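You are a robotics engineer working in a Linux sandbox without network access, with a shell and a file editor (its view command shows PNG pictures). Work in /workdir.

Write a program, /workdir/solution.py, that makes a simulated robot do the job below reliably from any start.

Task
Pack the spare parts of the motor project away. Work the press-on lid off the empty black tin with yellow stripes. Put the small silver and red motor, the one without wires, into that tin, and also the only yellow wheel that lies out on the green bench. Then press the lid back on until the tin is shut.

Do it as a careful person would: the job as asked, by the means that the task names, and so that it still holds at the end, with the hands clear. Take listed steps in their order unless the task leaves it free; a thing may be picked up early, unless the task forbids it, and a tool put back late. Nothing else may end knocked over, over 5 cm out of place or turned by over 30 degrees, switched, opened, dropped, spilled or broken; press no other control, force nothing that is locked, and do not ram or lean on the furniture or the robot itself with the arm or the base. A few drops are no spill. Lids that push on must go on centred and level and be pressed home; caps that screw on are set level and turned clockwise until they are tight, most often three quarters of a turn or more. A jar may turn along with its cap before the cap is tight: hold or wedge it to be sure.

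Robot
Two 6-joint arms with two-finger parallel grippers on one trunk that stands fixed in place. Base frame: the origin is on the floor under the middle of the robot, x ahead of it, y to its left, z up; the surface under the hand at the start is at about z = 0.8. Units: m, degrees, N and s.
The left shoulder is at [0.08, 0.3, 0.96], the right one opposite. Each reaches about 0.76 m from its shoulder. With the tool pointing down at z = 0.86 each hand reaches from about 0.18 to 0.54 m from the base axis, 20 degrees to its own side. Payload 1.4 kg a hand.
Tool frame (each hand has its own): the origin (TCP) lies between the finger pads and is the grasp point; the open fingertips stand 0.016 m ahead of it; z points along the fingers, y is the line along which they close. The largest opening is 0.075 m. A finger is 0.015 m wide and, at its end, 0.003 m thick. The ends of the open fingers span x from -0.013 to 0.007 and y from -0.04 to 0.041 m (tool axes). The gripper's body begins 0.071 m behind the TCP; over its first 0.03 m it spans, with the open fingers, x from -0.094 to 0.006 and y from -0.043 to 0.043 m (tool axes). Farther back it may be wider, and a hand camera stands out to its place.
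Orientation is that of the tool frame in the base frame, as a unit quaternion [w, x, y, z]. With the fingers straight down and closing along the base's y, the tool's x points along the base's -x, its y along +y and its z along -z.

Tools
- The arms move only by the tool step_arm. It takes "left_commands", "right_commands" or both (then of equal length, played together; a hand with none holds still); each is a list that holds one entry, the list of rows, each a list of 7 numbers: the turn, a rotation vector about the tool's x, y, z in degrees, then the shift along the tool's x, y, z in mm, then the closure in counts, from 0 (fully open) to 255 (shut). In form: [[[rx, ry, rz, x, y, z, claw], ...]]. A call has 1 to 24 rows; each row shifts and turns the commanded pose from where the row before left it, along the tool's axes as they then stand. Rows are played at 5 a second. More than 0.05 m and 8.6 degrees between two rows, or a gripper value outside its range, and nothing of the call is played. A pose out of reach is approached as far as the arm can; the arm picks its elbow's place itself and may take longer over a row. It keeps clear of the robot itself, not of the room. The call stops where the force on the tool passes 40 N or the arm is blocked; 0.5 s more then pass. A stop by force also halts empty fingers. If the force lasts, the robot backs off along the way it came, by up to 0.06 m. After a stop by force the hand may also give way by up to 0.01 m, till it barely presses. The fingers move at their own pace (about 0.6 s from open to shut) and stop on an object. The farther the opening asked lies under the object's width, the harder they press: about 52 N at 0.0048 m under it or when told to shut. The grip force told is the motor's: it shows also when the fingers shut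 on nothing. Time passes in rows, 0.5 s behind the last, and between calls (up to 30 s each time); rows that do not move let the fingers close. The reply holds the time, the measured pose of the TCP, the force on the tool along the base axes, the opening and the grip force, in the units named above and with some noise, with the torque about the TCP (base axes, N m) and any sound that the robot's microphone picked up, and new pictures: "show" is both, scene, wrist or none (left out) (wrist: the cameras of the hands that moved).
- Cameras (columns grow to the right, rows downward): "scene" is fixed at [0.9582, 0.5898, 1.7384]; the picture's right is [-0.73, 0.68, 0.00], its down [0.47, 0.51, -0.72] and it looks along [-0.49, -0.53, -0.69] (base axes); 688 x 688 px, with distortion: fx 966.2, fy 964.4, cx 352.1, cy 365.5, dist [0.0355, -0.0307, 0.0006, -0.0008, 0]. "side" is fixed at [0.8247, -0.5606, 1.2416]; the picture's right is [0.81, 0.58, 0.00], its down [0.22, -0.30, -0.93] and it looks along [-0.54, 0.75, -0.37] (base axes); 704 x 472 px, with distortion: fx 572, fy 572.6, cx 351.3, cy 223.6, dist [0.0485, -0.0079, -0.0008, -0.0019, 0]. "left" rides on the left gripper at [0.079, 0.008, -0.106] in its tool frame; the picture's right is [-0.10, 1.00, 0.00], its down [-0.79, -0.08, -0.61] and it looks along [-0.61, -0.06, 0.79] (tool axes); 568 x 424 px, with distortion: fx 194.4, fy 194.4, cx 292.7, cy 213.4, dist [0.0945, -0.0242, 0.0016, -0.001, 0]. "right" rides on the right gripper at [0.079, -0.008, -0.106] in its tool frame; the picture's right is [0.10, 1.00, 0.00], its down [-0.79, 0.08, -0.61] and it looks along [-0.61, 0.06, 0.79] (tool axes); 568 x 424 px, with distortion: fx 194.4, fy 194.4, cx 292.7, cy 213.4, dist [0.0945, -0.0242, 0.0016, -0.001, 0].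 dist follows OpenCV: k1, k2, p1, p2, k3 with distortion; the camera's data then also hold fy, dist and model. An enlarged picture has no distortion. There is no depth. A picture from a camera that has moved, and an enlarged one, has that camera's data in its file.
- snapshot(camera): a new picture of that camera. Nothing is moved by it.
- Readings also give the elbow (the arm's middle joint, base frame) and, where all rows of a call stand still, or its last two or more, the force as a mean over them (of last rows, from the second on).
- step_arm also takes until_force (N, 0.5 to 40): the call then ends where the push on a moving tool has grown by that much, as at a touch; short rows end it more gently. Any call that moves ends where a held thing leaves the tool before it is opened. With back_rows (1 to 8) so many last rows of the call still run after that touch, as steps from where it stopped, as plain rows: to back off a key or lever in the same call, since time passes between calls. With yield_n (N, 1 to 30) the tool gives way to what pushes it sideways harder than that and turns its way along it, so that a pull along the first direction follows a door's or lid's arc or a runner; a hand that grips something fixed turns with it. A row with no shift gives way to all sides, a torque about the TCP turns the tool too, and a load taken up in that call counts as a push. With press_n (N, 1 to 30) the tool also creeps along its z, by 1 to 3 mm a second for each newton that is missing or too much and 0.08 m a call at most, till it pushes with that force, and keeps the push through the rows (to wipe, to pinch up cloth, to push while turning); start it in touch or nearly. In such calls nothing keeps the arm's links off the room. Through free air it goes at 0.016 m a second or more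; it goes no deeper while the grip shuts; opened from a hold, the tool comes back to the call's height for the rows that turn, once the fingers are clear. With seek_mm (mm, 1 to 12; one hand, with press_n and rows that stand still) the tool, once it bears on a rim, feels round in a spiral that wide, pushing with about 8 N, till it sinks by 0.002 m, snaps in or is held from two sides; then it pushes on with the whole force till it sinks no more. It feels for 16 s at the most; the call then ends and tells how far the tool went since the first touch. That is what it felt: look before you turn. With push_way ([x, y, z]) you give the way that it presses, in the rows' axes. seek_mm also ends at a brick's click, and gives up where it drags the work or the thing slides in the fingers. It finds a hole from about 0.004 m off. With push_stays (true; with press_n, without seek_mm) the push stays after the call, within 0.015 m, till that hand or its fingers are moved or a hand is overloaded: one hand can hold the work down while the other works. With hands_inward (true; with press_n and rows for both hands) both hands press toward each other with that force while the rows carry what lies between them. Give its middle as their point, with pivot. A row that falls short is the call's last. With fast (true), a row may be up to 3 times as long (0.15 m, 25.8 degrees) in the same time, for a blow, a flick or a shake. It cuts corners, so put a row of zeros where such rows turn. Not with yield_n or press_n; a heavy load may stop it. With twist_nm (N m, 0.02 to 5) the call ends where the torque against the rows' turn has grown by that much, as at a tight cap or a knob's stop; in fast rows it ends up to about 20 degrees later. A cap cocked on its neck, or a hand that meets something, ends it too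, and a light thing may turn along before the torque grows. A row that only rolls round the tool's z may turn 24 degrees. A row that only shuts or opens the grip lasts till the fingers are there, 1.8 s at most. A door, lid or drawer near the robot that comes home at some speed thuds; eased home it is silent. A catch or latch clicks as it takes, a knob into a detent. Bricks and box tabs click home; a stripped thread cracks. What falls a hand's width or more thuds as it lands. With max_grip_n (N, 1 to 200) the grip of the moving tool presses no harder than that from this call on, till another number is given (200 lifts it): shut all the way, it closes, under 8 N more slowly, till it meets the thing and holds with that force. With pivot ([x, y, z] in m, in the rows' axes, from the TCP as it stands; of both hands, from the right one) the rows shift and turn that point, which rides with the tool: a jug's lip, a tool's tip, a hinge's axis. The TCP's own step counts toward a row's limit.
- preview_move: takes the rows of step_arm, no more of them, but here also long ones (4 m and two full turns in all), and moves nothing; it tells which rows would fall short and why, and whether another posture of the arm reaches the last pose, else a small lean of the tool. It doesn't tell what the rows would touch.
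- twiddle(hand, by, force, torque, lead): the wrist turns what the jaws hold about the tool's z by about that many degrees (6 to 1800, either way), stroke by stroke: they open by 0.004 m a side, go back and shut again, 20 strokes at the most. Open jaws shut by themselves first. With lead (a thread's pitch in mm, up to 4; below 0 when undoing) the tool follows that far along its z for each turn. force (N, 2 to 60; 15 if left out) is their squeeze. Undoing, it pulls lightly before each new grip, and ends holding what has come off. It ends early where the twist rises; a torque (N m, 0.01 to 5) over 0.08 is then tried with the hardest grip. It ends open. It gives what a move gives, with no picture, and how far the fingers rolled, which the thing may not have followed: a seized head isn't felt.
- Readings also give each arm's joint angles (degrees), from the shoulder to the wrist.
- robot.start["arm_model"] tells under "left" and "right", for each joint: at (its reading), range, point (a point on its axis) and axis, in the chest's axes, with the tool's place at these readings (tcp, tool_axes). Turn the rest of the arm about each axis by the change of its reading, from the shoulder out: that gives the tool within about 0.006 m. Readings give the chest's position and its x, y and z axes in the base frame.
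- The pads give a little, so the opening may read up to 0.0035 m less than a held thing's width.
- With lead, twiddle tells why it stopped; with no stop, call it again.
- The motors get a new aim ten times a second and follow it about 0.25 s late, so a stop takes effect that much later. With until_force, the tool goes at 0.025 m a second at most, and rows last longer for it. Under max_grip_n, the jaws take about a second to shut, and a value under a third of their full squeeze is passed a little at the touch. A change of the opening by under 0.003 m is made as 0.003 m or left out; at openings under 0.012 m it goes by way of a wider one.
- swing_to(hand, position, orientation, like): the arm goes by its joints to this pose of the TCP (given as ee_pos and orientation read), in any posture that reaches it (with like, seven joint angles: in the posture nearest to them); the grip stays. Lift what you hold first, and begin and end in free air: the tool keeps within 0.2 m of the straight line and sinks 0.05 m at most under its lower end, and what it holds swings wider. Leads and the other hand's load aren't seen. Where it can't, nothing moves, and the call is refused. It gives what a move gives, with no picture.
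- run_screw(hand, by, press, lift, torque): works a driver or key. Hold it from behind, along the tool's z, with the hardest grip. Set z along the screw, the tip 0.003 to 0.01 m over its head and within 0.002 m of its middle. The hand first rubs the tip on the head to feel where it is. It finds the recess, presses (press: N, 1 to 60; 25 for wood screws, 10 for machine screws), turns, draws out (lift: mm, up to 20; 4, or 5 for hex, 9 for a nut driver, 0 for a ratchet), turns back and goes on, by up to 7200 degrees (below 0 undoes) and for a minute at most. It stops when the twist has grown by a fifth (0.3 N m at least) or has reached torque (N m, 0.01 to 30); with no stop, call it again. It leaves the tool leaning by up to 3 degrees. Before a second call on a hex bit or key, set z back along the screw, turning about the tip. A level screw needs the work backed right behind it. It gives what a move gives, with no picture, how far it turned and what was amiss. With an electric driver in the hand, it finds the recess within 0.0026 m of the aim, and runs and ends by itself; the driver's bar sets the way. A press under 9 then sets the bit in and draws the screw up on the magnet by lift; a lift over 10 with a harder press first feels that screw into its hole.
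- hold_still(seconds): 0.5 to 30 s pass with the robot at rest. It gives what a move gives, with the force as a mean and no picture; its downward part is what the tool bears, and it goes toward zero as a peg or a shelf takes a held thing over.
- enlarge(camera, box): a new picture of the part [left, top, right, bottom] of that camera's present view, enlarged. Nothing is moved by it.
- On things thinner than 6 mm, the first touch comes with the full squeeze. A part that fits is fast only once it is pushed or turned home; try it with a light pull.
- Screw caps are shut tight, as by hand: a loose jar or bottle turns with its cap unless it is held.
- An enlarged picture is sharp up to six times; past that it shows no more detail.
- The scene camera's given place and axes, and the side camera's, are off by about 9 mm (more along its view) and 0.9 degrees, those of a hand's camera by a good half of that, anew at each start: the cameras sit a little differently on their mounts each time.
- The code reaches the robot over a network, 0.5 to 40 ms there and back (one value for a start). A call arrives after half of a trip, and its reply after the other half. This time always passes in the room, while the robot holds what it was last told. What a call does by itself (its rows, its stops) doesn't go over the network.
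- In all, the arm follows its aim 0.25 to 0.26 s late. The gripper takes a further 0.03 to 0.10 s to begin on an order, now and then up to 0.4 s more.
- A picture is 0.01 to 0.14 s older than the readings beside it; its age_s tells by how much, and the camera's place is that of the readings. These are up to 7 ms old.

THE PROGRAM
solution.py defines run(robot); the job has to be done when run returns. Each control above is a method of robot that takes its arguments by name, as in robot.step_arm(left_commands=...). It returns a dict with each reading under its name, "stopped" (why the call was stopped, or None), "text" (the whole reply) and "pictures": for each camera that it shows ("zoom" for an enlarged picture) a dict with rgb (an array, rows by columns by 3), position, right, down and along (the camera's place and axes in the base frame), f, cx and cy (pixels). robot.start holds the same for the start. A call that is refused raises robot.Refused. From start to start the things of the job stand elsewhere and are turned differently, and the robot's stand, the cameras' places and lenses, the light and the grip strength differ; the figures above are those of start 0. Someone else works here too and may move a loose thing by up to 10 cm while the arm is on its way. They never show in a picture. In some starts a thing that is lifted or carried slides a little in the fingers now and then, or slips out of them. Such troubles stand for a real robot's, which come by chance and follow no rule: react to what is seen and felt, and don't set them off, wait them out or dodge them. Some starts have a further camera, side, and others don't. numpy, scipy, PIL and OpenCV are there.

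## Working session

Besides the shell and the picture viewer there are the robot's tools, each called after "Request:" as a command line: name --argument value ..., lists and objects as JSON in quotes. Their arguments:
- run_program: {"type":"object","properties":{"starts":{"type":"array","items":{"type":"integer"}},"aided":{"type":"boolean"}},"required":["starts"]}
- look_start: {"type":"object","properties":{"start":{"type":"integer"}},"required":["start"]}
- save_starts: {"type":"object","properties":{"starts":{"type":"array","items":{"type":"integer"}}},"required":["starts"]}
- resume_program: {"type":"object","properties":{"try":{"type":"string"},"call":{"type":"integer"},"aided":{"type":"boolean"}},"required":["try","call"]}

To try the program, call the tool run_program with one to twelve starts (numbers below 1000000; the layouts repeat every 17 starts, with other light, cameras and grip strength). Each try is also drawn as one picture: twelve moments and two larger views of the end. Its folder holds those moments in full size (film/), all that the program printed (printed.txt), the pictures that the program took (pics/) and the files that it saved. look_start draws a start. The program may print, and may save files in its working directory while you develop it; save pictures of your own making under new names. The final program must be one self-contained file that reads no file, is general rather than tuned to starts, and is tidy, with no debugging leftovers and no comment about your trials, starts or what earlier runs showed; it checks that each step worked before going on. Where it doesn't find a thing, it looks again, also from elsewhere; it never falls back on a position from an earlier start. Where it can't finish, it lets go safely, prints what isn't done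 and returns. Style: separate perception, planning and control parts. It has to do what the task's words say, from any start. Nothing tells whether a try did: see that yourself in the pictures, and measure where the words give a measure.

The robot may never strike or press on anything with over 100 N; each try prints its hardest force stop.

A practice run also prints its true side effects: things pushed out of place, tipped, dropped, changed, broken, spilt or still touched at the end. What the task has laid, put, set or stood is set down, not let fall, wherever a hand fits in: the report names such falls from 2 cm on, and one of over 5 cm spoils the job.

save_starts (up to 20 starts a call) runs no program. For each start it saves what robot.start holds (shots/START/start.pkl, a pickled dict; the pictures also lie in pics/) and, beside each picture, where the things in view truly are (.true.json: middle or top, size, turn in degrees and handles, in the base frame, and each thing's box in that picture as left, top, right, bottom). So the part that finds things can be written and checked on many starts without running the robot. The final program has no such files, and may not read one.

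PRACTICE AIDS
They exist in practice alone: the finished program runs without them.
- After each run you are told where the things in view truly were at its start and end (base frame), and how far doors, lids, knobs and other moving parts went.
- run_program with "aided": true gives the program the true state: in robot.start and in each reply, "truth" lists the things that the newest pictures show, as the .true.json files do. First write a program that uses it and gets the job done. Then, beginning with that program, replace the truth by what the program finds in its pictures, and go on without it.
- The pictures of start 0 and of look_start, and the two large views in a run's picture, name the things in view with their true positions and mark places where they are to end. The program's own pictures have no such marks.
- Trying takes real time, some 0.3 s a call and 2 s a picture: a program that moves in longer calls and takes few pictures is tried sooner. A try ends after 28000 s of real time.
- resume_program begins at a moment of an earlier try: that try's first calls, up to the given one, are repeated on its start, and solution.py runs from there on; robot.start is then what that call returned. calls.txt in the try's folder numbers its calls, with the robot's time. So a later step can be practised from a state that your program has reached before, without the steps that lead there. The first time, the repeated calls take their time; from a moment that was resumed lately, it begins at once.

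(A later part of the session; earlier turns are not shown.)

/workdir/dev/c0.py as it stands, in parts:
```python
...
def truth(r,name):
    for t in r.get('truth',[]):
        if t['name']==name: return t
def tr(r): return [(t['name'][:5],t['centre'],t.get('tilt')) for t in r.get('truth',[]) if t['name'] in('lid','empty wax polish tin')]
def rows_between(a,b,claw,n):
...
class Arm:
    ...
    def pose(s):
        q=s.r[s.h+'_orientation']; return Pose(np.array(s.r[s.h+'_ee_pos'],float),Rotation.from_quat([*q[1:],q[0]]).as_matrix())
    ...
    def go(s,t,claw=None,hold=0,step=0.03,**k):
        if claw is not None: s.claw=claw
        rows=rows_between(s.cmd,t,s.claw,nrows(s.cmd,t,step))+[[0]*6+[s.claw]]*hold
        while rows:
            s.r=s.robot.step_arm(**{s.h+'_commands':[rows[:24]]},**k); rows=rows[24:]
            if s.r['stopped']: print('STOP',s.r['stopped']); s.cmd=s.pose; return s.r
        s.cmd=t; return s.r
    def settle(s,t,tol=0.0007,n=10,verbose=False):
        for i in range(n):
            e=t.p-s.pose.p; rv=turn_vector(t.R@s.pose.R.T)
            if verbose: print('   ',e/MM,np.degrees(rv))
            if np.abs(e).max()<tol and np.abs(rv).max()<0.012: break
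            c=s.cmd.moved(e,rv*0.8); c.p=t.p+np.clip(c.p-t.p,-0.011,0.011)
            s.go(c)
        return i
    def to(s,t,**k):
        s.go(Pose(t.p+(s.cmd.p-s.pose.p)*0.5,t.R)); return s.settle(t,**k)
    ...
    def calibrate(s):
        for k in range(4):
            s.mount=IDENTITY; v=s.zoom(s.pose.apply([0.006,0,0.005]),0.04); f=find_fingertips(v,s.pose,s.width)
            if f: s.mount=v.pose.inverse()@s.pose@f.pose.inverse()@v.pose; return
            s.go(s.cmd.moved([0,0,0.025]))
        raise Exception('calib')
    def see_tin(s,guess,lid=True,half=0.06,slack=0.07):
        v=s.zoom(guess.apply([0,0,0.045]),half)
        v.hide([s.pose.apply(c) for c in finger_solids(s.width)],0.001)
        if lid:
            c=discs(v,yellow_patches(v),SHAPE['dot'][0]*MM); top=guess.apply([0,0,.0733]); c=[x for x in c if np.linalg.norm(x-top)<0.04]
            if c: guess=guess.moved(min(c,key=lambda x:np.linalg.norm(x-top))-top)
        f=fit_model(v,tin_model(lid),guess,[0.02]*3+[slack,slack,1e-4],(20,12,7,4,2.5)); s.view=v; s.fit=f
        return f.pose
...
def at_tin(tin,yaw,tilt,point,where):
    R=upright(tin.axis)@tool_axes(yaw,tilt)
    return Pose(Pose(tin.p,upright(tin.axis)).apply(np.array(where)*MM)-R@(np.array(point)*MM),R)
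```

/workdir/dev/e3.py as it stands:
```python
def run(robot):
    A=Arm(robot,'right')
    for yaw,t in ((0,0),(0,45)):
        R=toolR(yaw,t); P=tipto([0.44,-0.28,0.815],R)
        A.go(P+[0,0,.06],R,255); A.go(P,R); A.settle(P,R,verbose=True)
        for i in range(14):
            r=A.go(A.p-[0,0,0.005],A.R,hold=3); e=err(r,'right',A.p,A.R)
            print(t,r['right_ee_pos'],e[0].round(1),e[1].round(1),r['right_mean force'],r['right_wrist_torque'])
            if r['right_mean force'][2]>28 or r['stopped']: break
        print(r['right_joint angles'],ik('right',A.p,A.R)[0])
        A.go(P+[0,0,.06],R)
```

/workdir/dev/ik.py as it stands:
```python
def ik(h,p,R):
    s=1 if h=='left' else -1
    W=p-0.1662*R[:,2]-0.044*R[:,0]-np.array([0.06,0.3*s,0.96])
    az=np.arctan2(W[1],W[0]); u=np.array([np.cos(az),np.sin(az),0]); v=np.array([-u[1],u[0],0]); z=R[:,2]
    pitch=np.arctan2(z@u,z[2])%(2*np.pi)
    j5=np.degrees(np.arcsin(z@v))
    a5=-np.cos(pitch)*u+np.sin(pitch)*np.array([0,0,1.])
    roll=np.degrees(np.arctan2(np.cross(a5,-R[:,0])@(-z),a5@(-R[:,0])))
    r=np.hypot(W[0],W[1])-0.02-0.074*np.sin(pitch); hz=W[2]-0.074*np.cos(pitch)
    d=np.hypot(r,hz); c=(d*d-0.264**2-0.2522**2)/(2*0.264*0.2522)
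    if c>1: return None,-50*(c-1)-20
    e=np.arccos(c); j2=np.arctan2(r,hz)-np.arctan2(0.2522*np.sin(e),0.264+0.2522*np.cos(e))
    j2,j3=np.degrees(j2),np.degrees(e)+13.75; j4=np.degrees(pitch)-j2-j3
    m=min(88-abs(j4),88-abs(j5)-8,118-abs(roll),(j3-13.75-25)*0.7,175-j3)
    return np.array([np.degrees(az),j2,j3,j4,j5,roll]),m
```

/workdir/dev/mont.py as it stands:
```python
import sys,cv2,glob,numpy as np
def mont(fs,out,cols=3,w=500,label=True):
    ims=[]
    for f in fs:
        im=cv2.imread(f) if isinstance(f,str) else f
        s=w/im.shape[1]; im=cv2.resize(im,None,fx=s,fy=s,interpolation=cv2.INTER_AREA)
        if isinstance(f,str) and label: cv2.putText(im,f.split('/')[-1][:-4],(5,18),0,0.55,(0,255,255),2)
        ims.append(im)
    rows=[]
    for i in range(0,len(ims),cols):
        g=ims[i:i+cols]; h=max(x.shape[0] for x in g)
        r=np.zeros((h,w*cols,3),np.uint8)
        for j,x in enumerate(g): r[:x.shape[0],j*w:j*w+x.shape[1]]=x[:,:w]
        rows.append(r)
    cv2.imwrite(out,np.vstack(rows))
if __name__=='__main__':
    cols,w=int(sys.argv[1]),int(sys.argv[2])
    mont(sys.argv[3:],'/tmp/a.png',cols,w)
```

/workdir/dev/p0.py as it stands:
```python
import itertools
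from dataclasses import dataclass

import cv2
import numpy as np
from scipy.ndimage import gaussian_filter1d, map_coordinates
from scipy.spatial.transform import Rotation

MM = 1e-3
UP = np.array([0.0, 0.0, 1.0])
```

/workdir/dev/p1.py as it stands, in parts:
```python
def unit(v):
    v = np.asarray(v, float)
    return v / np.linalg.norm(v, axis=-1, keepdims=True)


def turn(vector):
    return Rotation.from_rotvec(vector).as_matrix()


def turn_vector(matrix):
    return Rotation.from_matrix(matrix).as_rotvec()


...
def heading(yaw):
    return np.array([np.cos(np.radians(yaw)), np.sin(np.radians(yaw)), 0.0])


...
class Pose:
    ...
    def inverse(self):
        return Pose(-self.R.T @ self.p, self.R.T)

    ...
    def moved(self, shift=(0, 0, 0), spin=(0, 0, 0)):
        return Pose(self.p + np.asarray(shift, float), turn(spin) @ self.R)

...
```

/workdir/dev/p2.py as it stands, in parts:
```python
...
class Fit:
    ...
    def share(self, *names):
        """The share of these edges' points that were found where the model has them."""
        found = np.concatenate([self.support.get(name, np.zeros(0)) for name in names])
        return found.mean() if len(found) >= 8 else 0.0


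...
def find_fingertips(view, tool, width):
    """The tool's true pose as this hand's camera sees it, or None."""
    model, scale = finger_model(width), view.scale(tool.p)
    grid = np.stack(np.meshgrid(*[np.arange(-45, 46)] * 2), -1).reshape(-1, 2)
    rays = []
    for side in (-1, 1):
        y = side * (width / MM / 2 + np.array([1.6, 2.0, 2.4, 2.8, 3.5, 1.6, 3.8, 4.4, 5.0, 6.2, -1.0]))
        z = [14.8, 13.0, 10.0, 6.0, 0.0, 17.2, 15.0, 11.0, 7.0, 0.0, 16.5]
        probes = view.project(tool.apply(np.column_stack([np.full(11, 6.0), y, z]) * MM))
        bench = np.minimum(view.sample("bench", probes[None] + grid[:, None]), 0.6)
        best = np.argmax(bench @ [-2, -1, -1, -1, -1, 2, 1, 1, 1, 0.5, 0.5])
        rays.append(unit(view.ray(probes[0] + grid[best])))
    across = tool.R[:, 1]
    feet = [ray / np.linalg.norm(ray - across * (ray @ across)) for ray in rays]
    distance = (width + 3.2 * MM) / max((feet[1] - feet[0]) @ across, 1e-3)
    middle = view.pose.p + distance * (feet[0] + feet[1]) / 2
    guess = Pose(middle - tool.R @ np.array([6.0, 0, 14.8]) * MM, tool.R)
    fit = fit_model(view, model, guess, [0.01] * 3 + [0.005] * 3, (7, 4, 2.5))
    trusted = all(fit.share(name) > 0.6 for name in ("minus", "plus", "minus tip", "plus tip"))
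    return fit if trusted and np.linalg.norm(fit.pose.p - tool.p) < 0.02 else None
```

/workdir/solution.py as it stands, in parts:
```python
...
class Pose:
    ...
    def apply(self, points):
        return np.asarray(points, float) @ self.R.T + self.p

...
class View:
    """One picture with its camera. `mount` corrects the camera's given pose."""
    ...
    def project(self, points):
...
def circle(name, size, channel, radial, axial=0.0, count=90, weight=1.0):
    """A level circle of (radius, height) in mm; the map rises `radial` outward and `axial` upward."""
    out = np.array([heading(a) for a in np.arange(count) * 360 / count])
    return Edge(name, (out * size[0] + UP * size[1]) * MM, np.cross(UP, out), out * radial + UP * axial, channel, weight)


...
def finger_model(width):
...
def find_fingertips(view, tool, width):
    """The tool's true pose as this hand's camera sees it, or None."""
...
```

```bash
cd /workdir; cat > dev/k.py <<'E'
def fk(h,q):
    s=1 if h=='left' else -1
    az,j2,j3,j4,j5,roll=np.radians(q); e=j3-np.radians(13.75); pitch=j2+j3+j4
    u=np.array([np.cos(az),np.sin(az),0]); v=np.cross(UP,u); d=lambda a:np.sin(a)*u+np.cos(a)*UP
    B=np.array([0.06,0.3*s,0.96]); S=B+0.02*u; E=S+0.264*d(j2); P=E+0.2522*d(j2+e); W=P+0.074*d(pitch)
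    z=np.cos(j5)*d(pitch)+np.sin(j5)*v; a5=np.cross(d(pitch),v); x=-turn(-z*roll)@a5
    p=W+0.1662*z+0.044*x
    J=np.array([[*np.cross(a,p-o),*a] for a,o in ((UP,B),(v,S),(v,E),(v,P),(a5,W),(-z,W))]).T
    return Pose(p,np.column_stack([x,np.cross(z,x),z])),J
KQ=np.array([80,80,80,10,10,10.])
def loaded(h,pose,f,m=(0,0,0)):
    q=ik(h,pose.p,pose.R)[0]; J=fk(h,q)[1]
    return fk(h,q+np.degrees(J.T@np.array([*f,*m])/KQ))[0]
E
cat > dev/e8.py <<'E'
def report(A):
    q=ik(A.h,A.pose.p,A.pose.R)[0]; qc=ik(A.h,A.cmd.p,A.cmd.R)[0]; J=fk(A.h,q)[1]
    tau=J.T@np.array([*A.force,*A.r[A.h+'_wrist_torque']])
    print(A.h,'F',A.force,'dq',qc-q,'tau',tau,'K',(-tau/np.radians(qc-q)).round(0))
def run(robot):
    T=np.array(truth(robot.start,'empty wax polish tin')['centre']); tin=Pose(np.array([T[0],T[1],0.8]),np.eye(3))
    H=Arm(robot,'right'); L=Arm(robot,'left'); H.calibrate(); L.calibrate(); tip=[0,0,16]; y=70; t=58
    H.go(H.cmd.moved([0,0,0.06]))
    H.go(at_tin(tin,y,t,tip,heading(y)*-60+UP*110)); tin=H.see_tin(tin); print(tin.p,tin.lean,{k:round(H.fit.share(k),2) for k in H.fit.support})
    for s,z in ((-55,70),(-50,42),(-25,42),(-8,42)):
        H.to(at_tin(tin,y,t,tip,heading(y)*s+UP*z),tol=0.001,n=5); t2=H.see_tin(tin,lid=False,half=0.05); print(t2.p,t2.lean,{k:round(H.fit.share(k),2) for k in H.fit.support})
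        if H.fit.share('foot','band')>0.5: tin=t2
    H.go(H.cmd,255,hold=3,show='both'); print(H.width,H.r['right_finger_force'],tr(H.r)); report(H)
    p0=H.pose
    for f in (5,10,15,20):
        H.go(loaded('right',p0,[0,0,-f]),hold=3); report(H); print('   moved',(H.pose.p-p0.p)/MM,np.degrees(turn_vector(H.pose.R@p0.R.T)),H.r['right_joint angles'])
    H.go(p0,hold=2,show='both'); print(tr(H.r))
E
cat dev/p0.py dev/p1.py dev/p2.py dev/p3.py dev/ik.py dev/k.py dev/c0.py dev/e8.py > solution.py
python3 - <<'E'
exec(open('/workdir/solution.py').read())
for h,q in (('left',[-30,30,90,40,20,50.]),('right',[30,40,80,20,-40,-70.])):
    P,J=fk(h,np.array(q)); print(ik(h,P.p,P.R))
    print(np.abs(np.column_stack([ [*(fk(h,np.array(q)+d)[0].p-P.p),*turn_vector(fk(h,np.array(q)+d)[0].R@P.R.T)] for d in np.eye(6)*1e-3])/np.radians(1e-3)-J).max())
s=pickle.load(open('/workdir/shots/0/start.pkl','rb')); print([ (j['at'],j['range']) for j in s['arm_model']['left']['joints']] if 'joints' in s['arm_model']['left'] else s['arm_model']['left'])
E
```

```text
(array([-30.,  30.,  90.,  40.,  20.,  50.]), np.float64(35.875))
3.5123457221286625e-06
(array([ 30.,  40.,  80.,  20., -40., -70.]), np.float64(28.875000000000046))
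4.611356837991298e-06
{'at': [0.28, 26.52, 0.0, 92.52, 61.88, 90.41, -0.29], 'range': [[-148.0, 173.0], [-88.0, 118.0], [0.0, 0.0], [2.0, 175.0], [-88.0, 88.0], [2.0, 178.0], [-118.0, 118.0]], 'point': [[0.06, 0.3, -0.0409], [0.08, 0.2999, 0.0], [0.08, 0.2999, 0.0], [0.1979, 0.2993, 0.2362], [0.4412, 0.2981, 0.1697], [0.4795, 0.2979, 0.0951], [0.4395, 0.2984, 0.0605]], 'axis': [[0.0, 0.0, -1.0], [0.0049, 1.0, 0.0], [0.0, 0.0, 0.0], [0.0049, 1.0, 0.0], [0.0049, 1.0, 0.0], [0.9999, -0.0049, -0.016], [0.016, -0.0073, 0.9998]], 'slides': [False, False, False, False, False, False, False], 'tcp': [0.3934, 0.2998, -0.0698], 'tool_axes': [[-0.9998, 0.01, 0.0161], [0.0101, 0.9999, 0.0072], [-0.016, 0.0073, -0.9998]]}
```

Request:
run_program --starts '[0]' --aided true

```text
start 0: the program crashed; ended at 3 s after 9 calls; force stops 0; side effects: none; picture: runs/011_start0/film.png
truly, at the start (base frame, m): empty wax polish tin middle [0.455, 0.015, 0.835], turned -75.0 degrees; spare motor middle [0.515, -0.152, 0.808], turned -90.0 degrees; push-on toy wheel middle [0.524, 0.12, 0.803], turned -104.0 degrees; lolly stick middle [0.603, 0.425, 0.801], turned -92.0 degrees; white motor lead middle [0.664, -0.252, 0.809]; wood offcut middle [0.63, -0.44, 0.805], turned -75.0 degrees; lolly stick middle [0.625, 0.44, 0.801], turned -87.0 degrees; lid middle [0.455, 0.015, 0.873], turned -75.0 degrees; wired motor middle [0.675, -0.223, 0.808], turned 90.0 degrees; blue motor lead middle [0.683, -0.256, 0.809]; hot glue stick middle [0.679, 0.381, 0.803], turned -171.0 degrees; hot glue stick middle [0.696, 0.365, 0.803], turned 177.0 degrees; sawn pine block middle [0.7, -0.385, 0.81], turned 5.0 degrees; wood offcut middle [0.615, -0.53, 0.805], turned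 -35.0 degrees; hot glue stick middle [0.717, 0.37, 0.803], turned 4.0 degrees; ringed propeller middle [0.669, -0.083, 0.816], turned -90.0 degrees
truly, at the end (base frame, m): empty wax polish tin middle [0.455, 0.015, 0.835], turned -75.0 degrees; spare motor middle [0.515, -0.152, 0.808], turned -90.0 degrees; push-on toy wheel middle [0.524, 0.12, 0.803], turned -104.0 degrees; white motor lead middle [0.664, -0.252, 0.809]; wood offcut middle [0.63, -0.44, 0.805], turned -75.0 degrees; wired motor middle [0.675, -0.223, 0.808], turned 90.0 degrees; blue motor lead middle [0.683, -0.256, 0.809]; lolly stick middle [0.603, 0.425, 0.801], turned -92.0 degrees; lid middle [0.455, 0.015, 0.873], turned -75.0 degrees; sawn pine block middle [0.7, -0.385, 0.81], turned 5.0 degrees; wood offcut middle [0.615, -0.53, 0.805], turned -35.0 degrees; lolly stick middle [0.625, 0.44, 0.801], turned -87.0 degrees; hot glue stick middle [0.679, 0.381, 0.803], turned -171.0 degrees; ringed propeller middle [0.669, -0.083, 0.816], turned -90.0 degrees; hot glue stick middle [0.696, 0.365, 0.803], turned 177.0 degrees; black push-in terminal middle [0.757, -0.291, 0.809], turned to 0.0 degrees (shut 0.0, open 90.0)
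truly, parts that move: black push-in terminal turns from 0 (shut) to 90 (open) degrees: 0 at the start, 0 to 0 on the way, 0 at the end
Traceback (most recent call last):
  File "solution.py", line 434, in run
    H=Arm(robot,'right'); L=Arm(robot,'left'); H.calibrate(); L.calibrate(); tip=[0,0,16]; y=70; t=58
                                                              ~~~~~~~~~~~^^
  File "solution.py", line 411, in calibrate
    raise Exception('calib')
Exception: calib
```

```bash
cd /workdir; ls runs/011_start0/pics | head -20; python3 dev/mont.py 3 500 runs/011_start0/pics/*.png
```

```text
000_left.json
000_left.png
000_right.json
000_right.png
000_scene.json
000_scene.png
000_side.json
000_side.png
001_zoom.json
001_zoom.png
002_zoom.json
002_zoom.png
004_zoom.json
004_zoom.png
006_zoom.json
006_zoom.png
008_zoom.json
008_zoom.png
```

View /tmp/a.png

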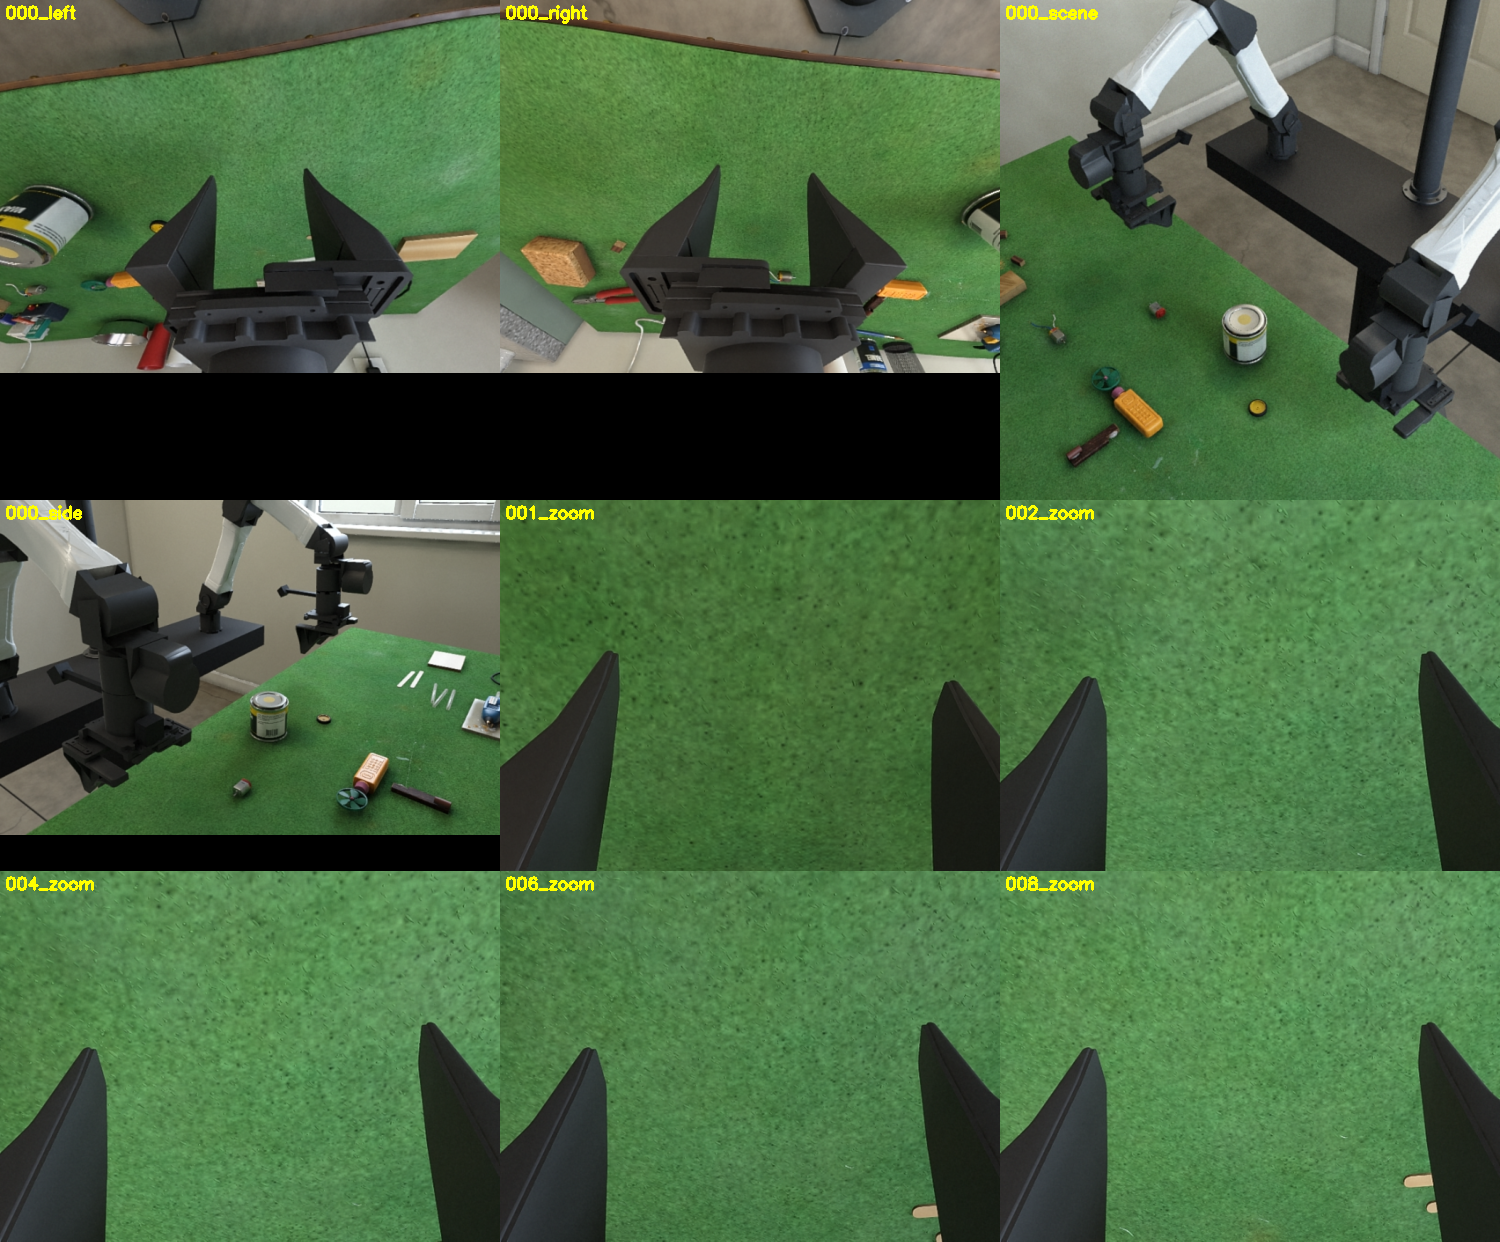

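```bash
cd /workdir; cat > /tmp/t.py <<'E'
exec(open('/workdir/solution.py').read())
import json
s=pickle.load(open('/workdir/shots/0/start.pkl','rb'))
j=json.load(open('/workdir/runs/011_start0/pics/002_zoom.json')); print(j)
j['rgb']=cv2.imread('/workdir/runs/011_start0/pics/002_zoom.png')[...,::-1].copy()
q=s['left_orientation']; tool=Pose(np.array(s['left_ee_pos']),Rotation.from_quat([*q[1:],q[0]]).as_matrix())
v=View(j)
old=fit_model
def fit_model(*a):
    f=old(*a); print((a[2].p-tool.p)/MM,(f.pose.p-tool.p)/MM,np.degrees(turn_vector(f.pose.R@tool.R.T)),{k:f.share(k) for k in f.support}); globals()['F']=f; return f
print(find_fingertips(v,tool,s['left_width']))
img=v.rgb[...,::-1].copy(); img=cv2.resize(img,None,fx=2,fy=2)
for e in finger_model(s['left_width'])(None):
    for u in v.project(F.pose.apply(e.points)): cv2.circle(img,tuple(int(x) for x in u*2+0.5),1,(0,0,255),-1)
cv2.imwrite('/tmp/a.png',img[250:600])
E
python3 /tmp/t.py
```

```text
{'position': [0.3144, 0.3075, 0.9962], 'right': [0.1078, 0.9941, 0.0061], 'down': [0.7962, -0.09, 0.5982], 'along': [0.5953, -0.0596, -0.8013], 'f': 705.8, 'cx': 289.5, 'cy': 253.0, 'age_s': 0.025}
[1.63 0.44 0.09] [1.09 0.25 1.31] [-0.01 -0.05 -0.  ] {'minus': np.float64(1.0), 'minus tip': np.float64(0.0), 'plus': np.float64(1.0), 'plus tip': np.float64(1.0)}
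None
```

View /tmp/a.png

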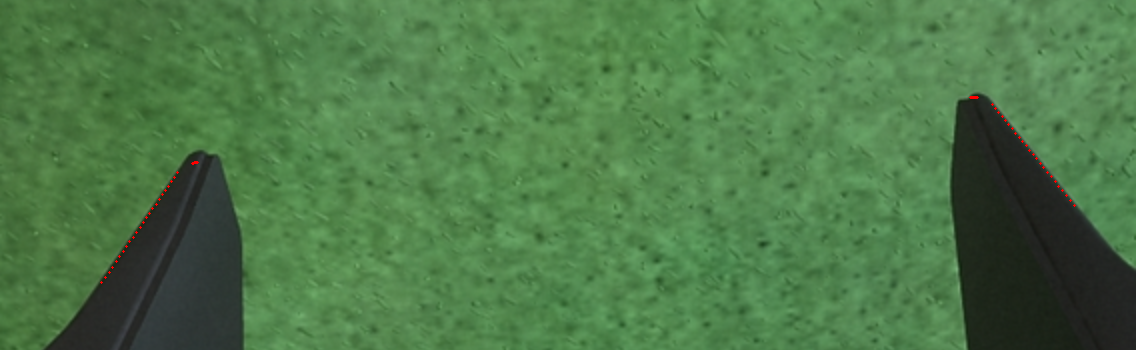

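```bash
cd /workdir; python3 - <<'E'
s=open('dev/p2.py').read()
a=s.index("    across = tool.R[:, 1]\n"); b=s.index("    trusted = all(")
s=s[:a]+'''    normal = unit(np.cross(*rays))
    across = unit(tool.R[:, 1] - normal * (normal @ tool.R[:, 1]))
    axes = turn(np.cross(tool.R[:, 1], across)) @ tool.R
    feet = [ray / np.linalg.norm(ray - across * (ray @ across)) for ray in rays]
    distance = (width + 3.2 * MM) / max((feet[1] - feet[0]) @ across, 1e-3)
    middle = view.pose.p + distance * (feet[0] + feet[1]) / 2
    guess = Pose(middle - axes @ np.array([6.0, 0, 14.8]) * MM, axes)
    fit = fit_model(view, model, guess, [0.01] * 3 + [0.005] * 3, (7, 4, 2.5))
'''+s[b:]
open('dev/p2.py','w').write(s)
E
cat dev/p0.py dev/p1.py dev/p2.py dev/p3.py dev/ik.py dev/k.py dev/c0.py dev/e8.py > solution.py; python3 /tmp/t.py | tail -2 | cut -c1-200
```

```text
       [ 0.02,  1.  ,  0.01],
       [ 0.02,  0.01, -1.  ]])), support={'minus': array([ True,  True,  True,  True,  True,  True,  True,  True,  True,  True,  True,  True,  True,  True,  True,  True,  True,  True,  True,  True,  T
```

Request:
run_program --starts '[0]' --aided true

```text
start 0: the program ran to its end; ended at 28 s after 34 calls; force stops 0; side effects: tin wax is still touched; picture: runs/012_start0/film.png
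truly, at the start (base frame, m): empty wax polish tin middle [0.455, 0.015, 0.835], turned -75.0 degrees; spare motor middle [0.515, -0.152, 0.808], turned -90.0 degrees; push-on toy wheel middle [0.524, 0.12, 0.803], turned -104.0 degrees; lolly stick middle [0.603, 0.425, 0.801], turned -92.0 degrees; white motor lead middle [0.664, -0.252, 0.809]; wood offcut middle [0.63, -0.44, 0.805], turned -75.0 degrees; lolly stick middle [0.625, 0.44, 0.801], turned -87.0 degrees; lid middle [0.455, 0.015, 0.873], turned -75.0 degrees; wired motor middle [0.675, -0.223, 0.808], turned 90.0 degrees; blue motor lead middle [0.683, -0.256, 0.809]; hot glue stick middle [0.679, 0.381, 0.803], turned -171.0 degrees; hot glue stick middle [0.696, 0.365, 0.803], turned 177.0 degrees; sawn pine block middle [0.7, -0.385, 0.81], turned 5.0 degrees; wood offcut middle [0.615, -0.53, 0.805], turned -35.0 degrees; hot glue stick middle [0.717, 0.37, 0.803], turned 4.0 degrees; ringed propeller middle [0.669, -0.083, 0.816], turned -90.0 degrees
truly, at the end (base frame, m): empty wax polish tin middle [0.457, 0.015, 0.835], turned -76.0 degrees; spare motor middle [0.515, -0.152, 0.808], turned -90.0 degrees; push-on toy wheel middle [0.524, 0.12, 0.803], turned -104.0 degrees; lid middle [0.457, 0.015, 0.873], turned -76.0 degrees; toy phone bottle middle [0.668, -0.003, 0.81], turned 87.0 degrees; stalked bottle cap middle [0.671, -0.064, 0.81], turned 89.0 degrees; ringed propeller middle [0.669, -0.083, 0.816], turned -90.0 degrees; lolly stick middle [0.603, 0.425, 0.801], turned -92.0 degrees; lolly stick middle [0.625, 0.44, 0.801], turned -87.0 degrees; notched wooden stick middle [0.748, -0.001, 0.809], turned -90.0 degrees; hot glue stick middle [0.679, 0.381, 0.803], turned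 -171.0 degrees; wired motor middle [0.675, -0.223, 0.808], turned 90.0 degrees; hot glue stick middle [0.696, 0.365, 0.803], turned 177.0 degrees; white motor lead middle [0.664, -0.252, 0.809]; hot glue stick middle [0.717, 0.37, 0.803], turned 4.0 degrees; blue motor lead middle [0.683, -0.256, 0.809]
[0.45 0.02 0.8 ] 1.0467950714898855 {'rim': np.float64(0.2), 'band': np.float64(0.3), 'foot': np.float64(0.0), 'flank': np.float64(0.46), 'dot': np.float64(0.27), 'lid': np.float64(0.06)}
[0.45 0.02 0.8 ] 2.472134923636164 {'rim': np.float64(0.0), 'band': np.float64(0.27), 'foot': np.float64(0.0), 'flank': np.float64(0.44)}
[0.45 0.02 0.8 ] 1.8890273058031068 {'rim': np.float64(0.0), 'band': np.float64(0.24), 'foot': np.float64(0.0), 'flank': np.float64(0.18)}
[0.45 0.02 0.79] 1.9204165975841205 {'rim': np.float64(0.02), 'band': np.float64(0.14), 'foot': np.float64(0.0), 'flank': np.float64(0.16)}
[0.45 0.02 0.8 ] 1.2917155482708316 {'rim': np.float64(0.0), 'band': np.float64(0.12), 'foot': np.float64(0.0), 'flank': np.float64(0.26)}
0.0706 52.1 [('empty', [0.457, 0.015, 0.836], 0), ('lid', [0.457, 0.015, 0.873], 0)]
right F [-3.18 -2.04  1.36] dq [ 0.1   0.53 -0.63  0.18 -0.17  0.19] tau [ 0.14 -0.28  0.76  0.36  0.24 -0.08] K [ -83.   30.   70. -115.   80.   25.]
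right F [-0.58  0.07  4.2 ] dq [ 0.05  1.63  1.22  3.92 -1.27 -0.1 ] tau [ 0.19 -2.05 -1.39 -0.7   0.32  0.01] K [-221.   72.   65.   10.   15.    5.]
   moved [-0.2 -1.  -1.1] [-0.26  0.2  -0.1 ] [28.8, 30.1, 0.0, 117.0, -18.2, 56.1, -24.5]
right F [-0.69 -0.06  8.5 ] dq [-0.02  3.06  2.34  8.14 -2.7  -0.06] tau [ 0.22 -3.98 -2.71 -1.27  0.61 -0.02] K [566.  75.  66.   9.  13. -16.]
   moved [-1.6 -0.9 -3.4] [-0.38  0.55 -0.01] [29.0, 30.2, 0.0, 117.0, -18.0, 56.2, -24.5]
right F [ 1.19  0.19 12.61] dq [-0.15  4.63  3.59 11.84 -3.98 -0.06] tau [-0.2  -6.01 -4.58 -2.08  0.67  0.02] K [-76.  74.  73.  10.  10.  16.]
   moved [-3.4 -1.  -5.4] [-0.73  1.05  0.03] [29.1, 30.3, 0.0, 117.1, -17.6, 56.3, -24.5]
STOP stopped in row 5 (right hand): the arm was blocked; the commanded pose is now the measured one
solution.py:433: RuntimeWarning: divide by zero encountered in divide
  print(A.h,'F',A.force,'dq',qc-q,'tau',tau,'K',(-tau/np.radians(qc-q)).round(0))
right F [-1.5  -0.56 17.89] dq [0. 0. 0. 0. 0. 0.] tau [ 0.32 -8.03 -5.3  -2.31  1.06 -0.06] K [-inf  inf  inf  inf -inf  inf]
   moved [-0.8  1.4  0.1] [ 0.36 -0.46  0.53] [29.0, 30.1, 0.0, 117.4, -19.4, 55.6, -24.7]
[('empty', [0.457, 0.015, 0.835], 0), ('lid', [0.457, 0.015, 0.873], 0)]
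```

```bash
cd /workdir; ls runs/012_start0/pics | tail -12 | tr '\n' ' '; python3 dev/mont.py 3 520 $(ls runs/012_start0/pics/*.png | tail -9 | head -6); cat runs/012_start0/calls.txt | tail -8
```

```text
028_zoom.json 028_zoom.png 031_zoom.json 031_zoom.png 032_right.json 032_right.png 032_scene.json 032_scene.png 038_right.json 038_right.png 038_scene.json 038_scene.png 27 19.1 s step_arm
28 19.1 s enlarge
29 20.7 s step_arm
30 22.2 s step_arm
31 23.8 s step_arm
32 25.3 s step_arm
33 27.3 s step_arm
34 28.4 s step_arm
```

View /tmp/a.png

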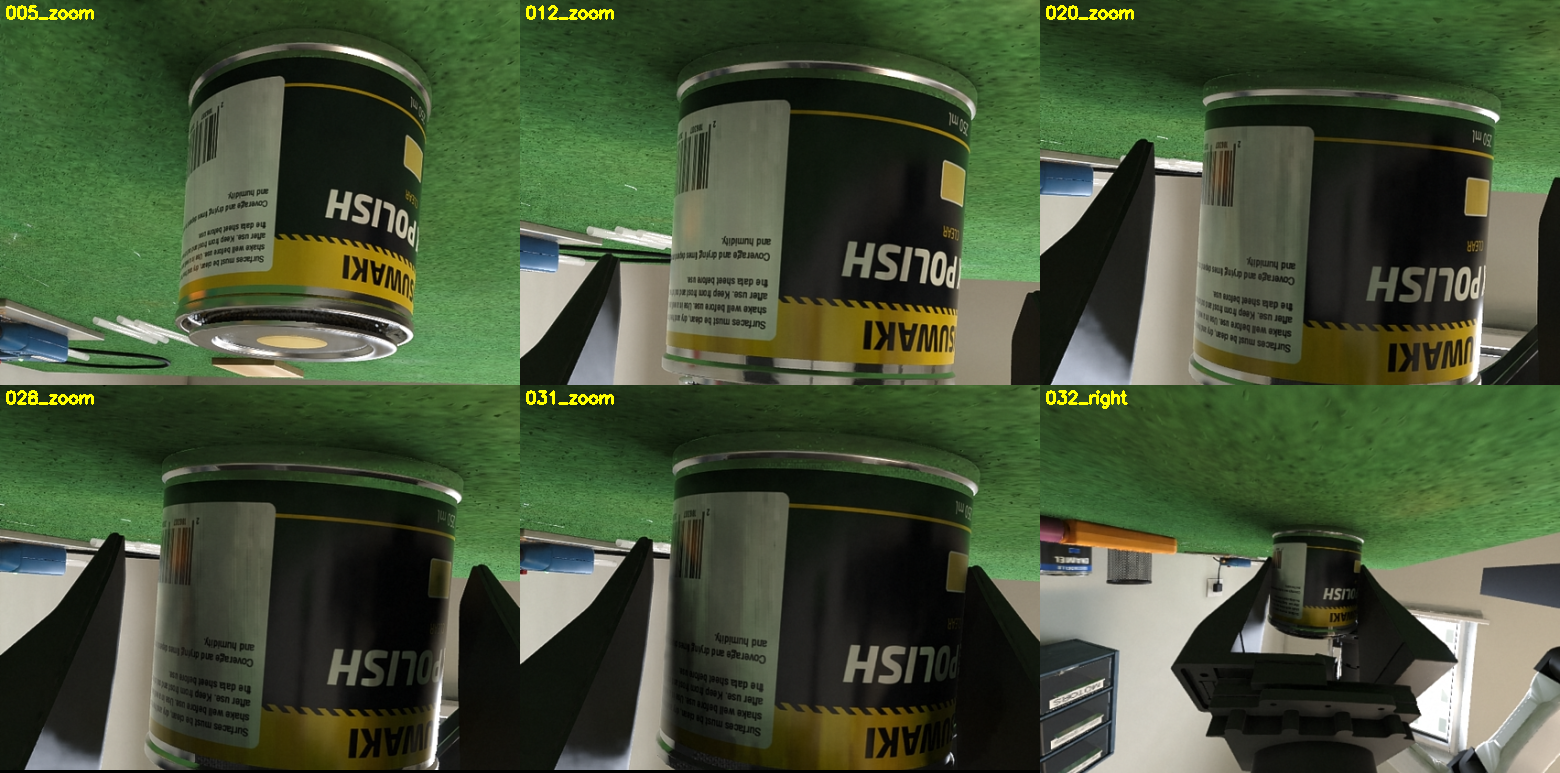

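```bash
cd /workdir; cat > dev/e9.py <<'E'
def run(robot):
    T=np.array(truth(robot.start,'empty wax polish tin')['centre']); tin0=Pose(np.array([T[0],T[1],0.8]),np.eye(3))
    H=Arm(robot,'right'); L=Arm(robot,'left'); H.calibrate(); L.calibrate(); tip=[0,0,16]; y=70; t=58; tl=-35
    H.go(H.cmd.moved([0,0,0.06])); tin=tin0.moved([0,0,0.012])
    H.go(at_tin(tin,y,t,tip,heading(y)*-60+UP*110))
    for s,z in ((-50,42),(-25,42),(-8,42)):
        H.to(at_tin(tin,y,t,tip,heading(y)*s+UP*z),tol=0.001,n=5)
    H.go(H.cmd,255,hold=3); p0=H.pose
    tin=tin0
    L.go(L.cmd.moved([0,0,0.08]))
    L.go(at_tin(tin,y,tl,tip,heading(y)*50+UP*130)); tin=L.see_tin(tin)
    for s,z in ((25,100),(8,88),(2,80),(2,74),(2,70)):
        L.to(at_tin(tin,y,tl,tip,heading(y)*s+UP*z),tol=0.0007,n=6); tin=L.see_tin(tin,half=0.05)
        rel=tin.inverse()@L.pose
        print(s,z,rel.apply([0,0,.016])/MM,round(tin.lean,1),{k:float(round(L.fit.share(k),2)) for k in L.fit.support},L.force)
    for k in range(4):
        L.go(L.cmd,60,hold=4,max_grip_n=12); print('w',L.width,(tin.inverse()@L.pose).apply([0,0,.016])/MM)
        if 0.066<L.width<0.0698: break
        dz=0.001 if L.width>0.068 else -0.0015
        p=L.pose; L.go(L.cmd,0,hold=2); L.settle(p.moved([0,0,dz]),tol=0.0004)
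    L.go(L.cmd,255,hold=4,max_grip_n=200,show='both'); print('w',L.width); robot.snapshot(camera='side')
    H.go(loaded('right',p0,[0,0,-15]),hold=1); q0=L.pose
    for f in range(2,31,2):
        r=L.go(loaded('left',q0,[0,0,f]),hold=2,show='scene' )
        print(f,L.force,(L.pose.p-q0.p)/MM,L.width,'H',np.array(r['right_ft_force']),(np.array(r['right_ee_pos'])-p0.p)/MM,tr(r),r.get('sound',''))
        if r['stopped'] or L.pose.p[2]-q0.p[2]>0.025: break
    print(r['text'][-300:]); robot.snapshot(camera='side'); robot.snapshot(camera='left')
E
cat dev/p0.py dev/p1.py dev/p2.py dev/p3.py dev/ik.py dev/k.py dev/c0.py dev/e9.py > solution.py
```

```text
(no output)
```

Request:
run_program --starts '[0]' --aided true

```text
start 0: the program ran to its end; ended at 115 s after 117 calls; force stops 0; side effects: none; picture: runs/013_start0/film.png
truly, at the start (base frame, m): empty wax polish tin middle [0.455, 0.015, 0.835], turned -75.0 degrees; spare motor middle [0.515, -0.152, 0.808], turned -90.0 degrees; push-on toy wheel middle [0.524, 0.12, 0.803], turned -104.0 degrees; lolly stick middle [0.603, 0.425, 0.801], turned -92.0 degrees; white motor lead middle [0.664, -0.252, 0.809]; wood offcut middle [0.63, -0.44, 0.805], turned -75.0 degrees; lolly stick middle [0.625, 0.44, 0.801], turned -87.0 degrees; lid middle [0.455, 0.015, 0.873], turned -75.0 degrees; wired motor middle [0.675, -0.223, 0.808], turned 90.0 degrees; blue motor lead middle [0.683, -0.256, 0.809]; hot glue stick middle [0.679, 0.381, 0.803], turned -171.0 degrees; hot glue stick middle [0.696, 0.365, 0.803], turned 177.0 degrees; sawn pine block middle [0.7, -0.385, 0.81], turned 5.0 degrees; wood offcut middle [0.615, -0.53, 0.805], turned -35.0 degrees; hot glue stick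 middle [0.717, 0.37, 0.803], turned 4.0 degrees; ringed propeller middle [0.669, -0.083, 0.816], turned -90.0 degrees
truly, at the end (base frame, m): empty wax polish tin middle [0.473, 0.038, 0.835], turned -75.0 degrees; spare motor middle [0.515, -0.152, 0.808], turned -90.0 degrees; push-on toy wheel middle [0.524, 0.12, 0.803], turned -104.0 degrees; lid middle [0.473, 0.038, 0.873], turned -75.0 degrees; stalked bottle cap middle [0.671, -0.064, 0.81], turned 89.0 degrees; toy phone bottle middle [0.668, -0.003, 0.81], turned 87.0 degrees; ringed propeller middle [0.669, -0.083, 0.816], turned -90.0 degrees; lolly stick middle [0.603, 0.425, 0.801], turned -92.0 degrees; wired motor middle [0.675, -0.223, 0.808], turned 90.0 degrees; lolly stick middle [0.625, 0.44, 0.801], turned -87.0 degrees; hot glue stick middle [0.679, 0.381, 0.803], turned -171.0 degrees; hot glue stick middle [0.696, 0.365, 0.803], turned 177.0 degrees; notched wooden stick middle [0.748, -0.001, 0.809], turned -90.0 degrees; blue motor lead middle [0.683, -0.256, 0.809]; hot glue stick middle [0.717, 0.37, 0.803], turned 4.0 degrees; hot glue stick middle [0.8, 0.381, 0.82], turned 0.0 degrees
25 100 [-58.91 146.65  97.94] 4.2 {'rim': 0.96, 'band': 1.0, 'foot': 1.0, 'flank': 0.76, 'dot': 1.0} [ 4.6  1.6 -0.1]
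8 88 [-60.63 140.43  86.53] 4.3 {'rim': 0.96, 'band': 1.0, 'foot': 1.0, 'flank': 0.8, 'dot': 1.0, 'lid': 0.0} [-4.2 -1.3  0.5]
2 80 [-63.15 139.8   77.  ] 4.2 {'rim': 0.96, 'band': 1.0, 'foot': 0.97, 'flank': 0.78, 'dot': 1.0, 'lid': 0.0} [-4.6 -1.1 -0.2]
2 74 [-57.67 138.59  72.61] 4.2 {'rim': 0.96, 'band': 1.0, 'foot': 0.94, 'flank': 0.83, 'dot': 1.0, 'lid': 0.0} [4.9 0.3 0.7]
2 70 [-55.64 140.08  67.86] 4.2 {'rim': 0.97, 'band': 1.0, 'foot': 0.97, 'flank': 0.83, 'dot': 1.0, 'lid': 0.0} [-0.4 -0.8 -0.4]
w 0.0572 [-55.7  140.04  68.38]
w 0.0572 [-42.92 188.19  75.27]
w 0.0569 [-42.37 188.75  78.17]
w 0.0572 [-40.59 189.45  81.48]
w 0.0
2 [-0.6 -0.7 -2.1] [-4.2 -1.6 -1.7] 0.0 H [-2.3 -2.6 11.1] [-28.3 -21.2 -38.2] [('empty', [0.473, 0.038, 0.835], 0), ('lid', [0.473, 0.038, 0.873], 0)] 
4 [7.63 1.65 0.18] [-5.2 -3.5  6.1] 0.0 H [-2.2 -3.2 10.8] [-28.3 -21.1 -38.2] [('empty', [0.473, 0.038, 0.835], 0), ('lid', [0.473, 0.038, 0.873], 0)] 
6 [6.5 1.9 0.4] [-5.3 -3.5  6.1] 0.0 H [-2.7 -1.4 10.3] [-28.3 -21.1 -38.2] [('empty', [0.473, 0.038, 0.835], 0), ('lid', [0.473, 0.038, 0.873], 0)] 
8 [ 6.73  1.74 -0.17] [-7.6 -6.9 11.1] 0.0 H [-2.4 -0.9 11.4] [-28.3 -21.1 -38.2] [('empty', [0.473, 0.038, 0.835], 0), ('lid', [0.473, 0.038, 0.873], 0)] 
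10 [4.6 1.8 0. ] [-7.6 -6.9 11.1] 0.0 H [-2.4 -1.8 10.6] [-28.3 -21.1 -38.2] [('empty', [0.473, 0.038, 0.835], 0), ('lid', [0.473, 0.038, 0.873], 0)] 
12 [ 7.88  1.63 -0.22] [-10.  -11.   17.3] 0.0 H [-2.1 -1.6 10.6] [-28.3 -21.1 -38.2] [('empty', [0.473, 0.038, 0.835], 0), ('lid', [0.473, 0.038, 0.873], 0)] 
14 [5.5 1.  0.4] [-10.  -11.   17.3] 0.0 H [-1.9 -1.9 11.3] [-28.3 -21.1 -38.2] [('empty', [0.473, 0.038, 0.835], 0), ('lid', [0.473, 0.038, 0.873], 0)] 
16 [6.94 1.91 0.21] [-13.4 -14.8  25.9] 0.0 H [-2.3 -1.6 10.6] [-28.3 -21.1 -38.2] [('empty', [0.473, 0.038, 0.835], 0), ('lid', [0.473, 0.038, 0.873], 0)] 
0
right_finger_force: 37.8
right_joint angles: [28.0, 28.6, 0.0, 117.7, -6.3, 58.5, -25.3]
right_elbow: [0.189, -0.231, 1.192]
left joints allow a turn about the tool's z of: [0.0, -60.0]
chest position: [0.0001, -0.0001, 0.9601]
chest axes: [[1.0, 0.0, 0.0002], [0.0, 1.0, 0.0], [-0.0002, 0.0, 1.0]]
```

```bash
cd /workdir; head -3 runs/013_start0/printed.txt; python3 dev/mont.py 3 480 runs/013_start0/film/0[2-9]*.png runs/013_start0/pics/*side.png 2>/dev/null; sed -n '20,45p' runs/013_start0/calls.txt | tr '\n' ';'
```

```text
25 100 [-58.91 146.65  97.94] 4.2 {'rim': 0.96, 'band': 1.0, 'foot': 1.0, 'flank': 0.76, 'dot': 1.0} [ 4.6  1.6 -0.1]
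8 88 [-60.63 140.43  86.53] 4.3 {'rim': 0.96, 'band': 1.0, 'foot': 1.0, 'flank': 0.8, 'dot': 1.0, 'lid': 0.0} [-4.2 -1.3  0.5]
2 80 [-63.15 139.8   77.  ] 4.2 {'rim': 0.96, 'band': 1.0, 'foot': 0.97, 'flank': 0.78, 'dot': 1.0, 'lid': 0.0} [-4.6 -1.1 -0.2]
20 20.2 s step_arm;21 20.9 s step_arm;22 21.6 s step_arm;23 22.3 s step_arm;24 22.4 s enlarge;25 25.4 s step_arm;26 27.9 s step_arm;27 29.0 s step_arm;28 29.7 s step_arm;29 30.4 s step_arm;30 31.1 s step_arm;31 31.9 s step_arm;32 31.9 s enlarge;33 34.9 s step_arm;34 37.4 s step_arm;35 38.5 s step_arm;36 39.3 s step_arm;37 40.0 s step_arm;38 40.7 s step_arm;39 41.4 s step_arm;40 41.4 s enlarge;41 44.4 s step_arm;42 47.0 s step_arm;43 48.1 s step_arm;44 48.8 s step_arm;45 49.5 s step_arm;
```

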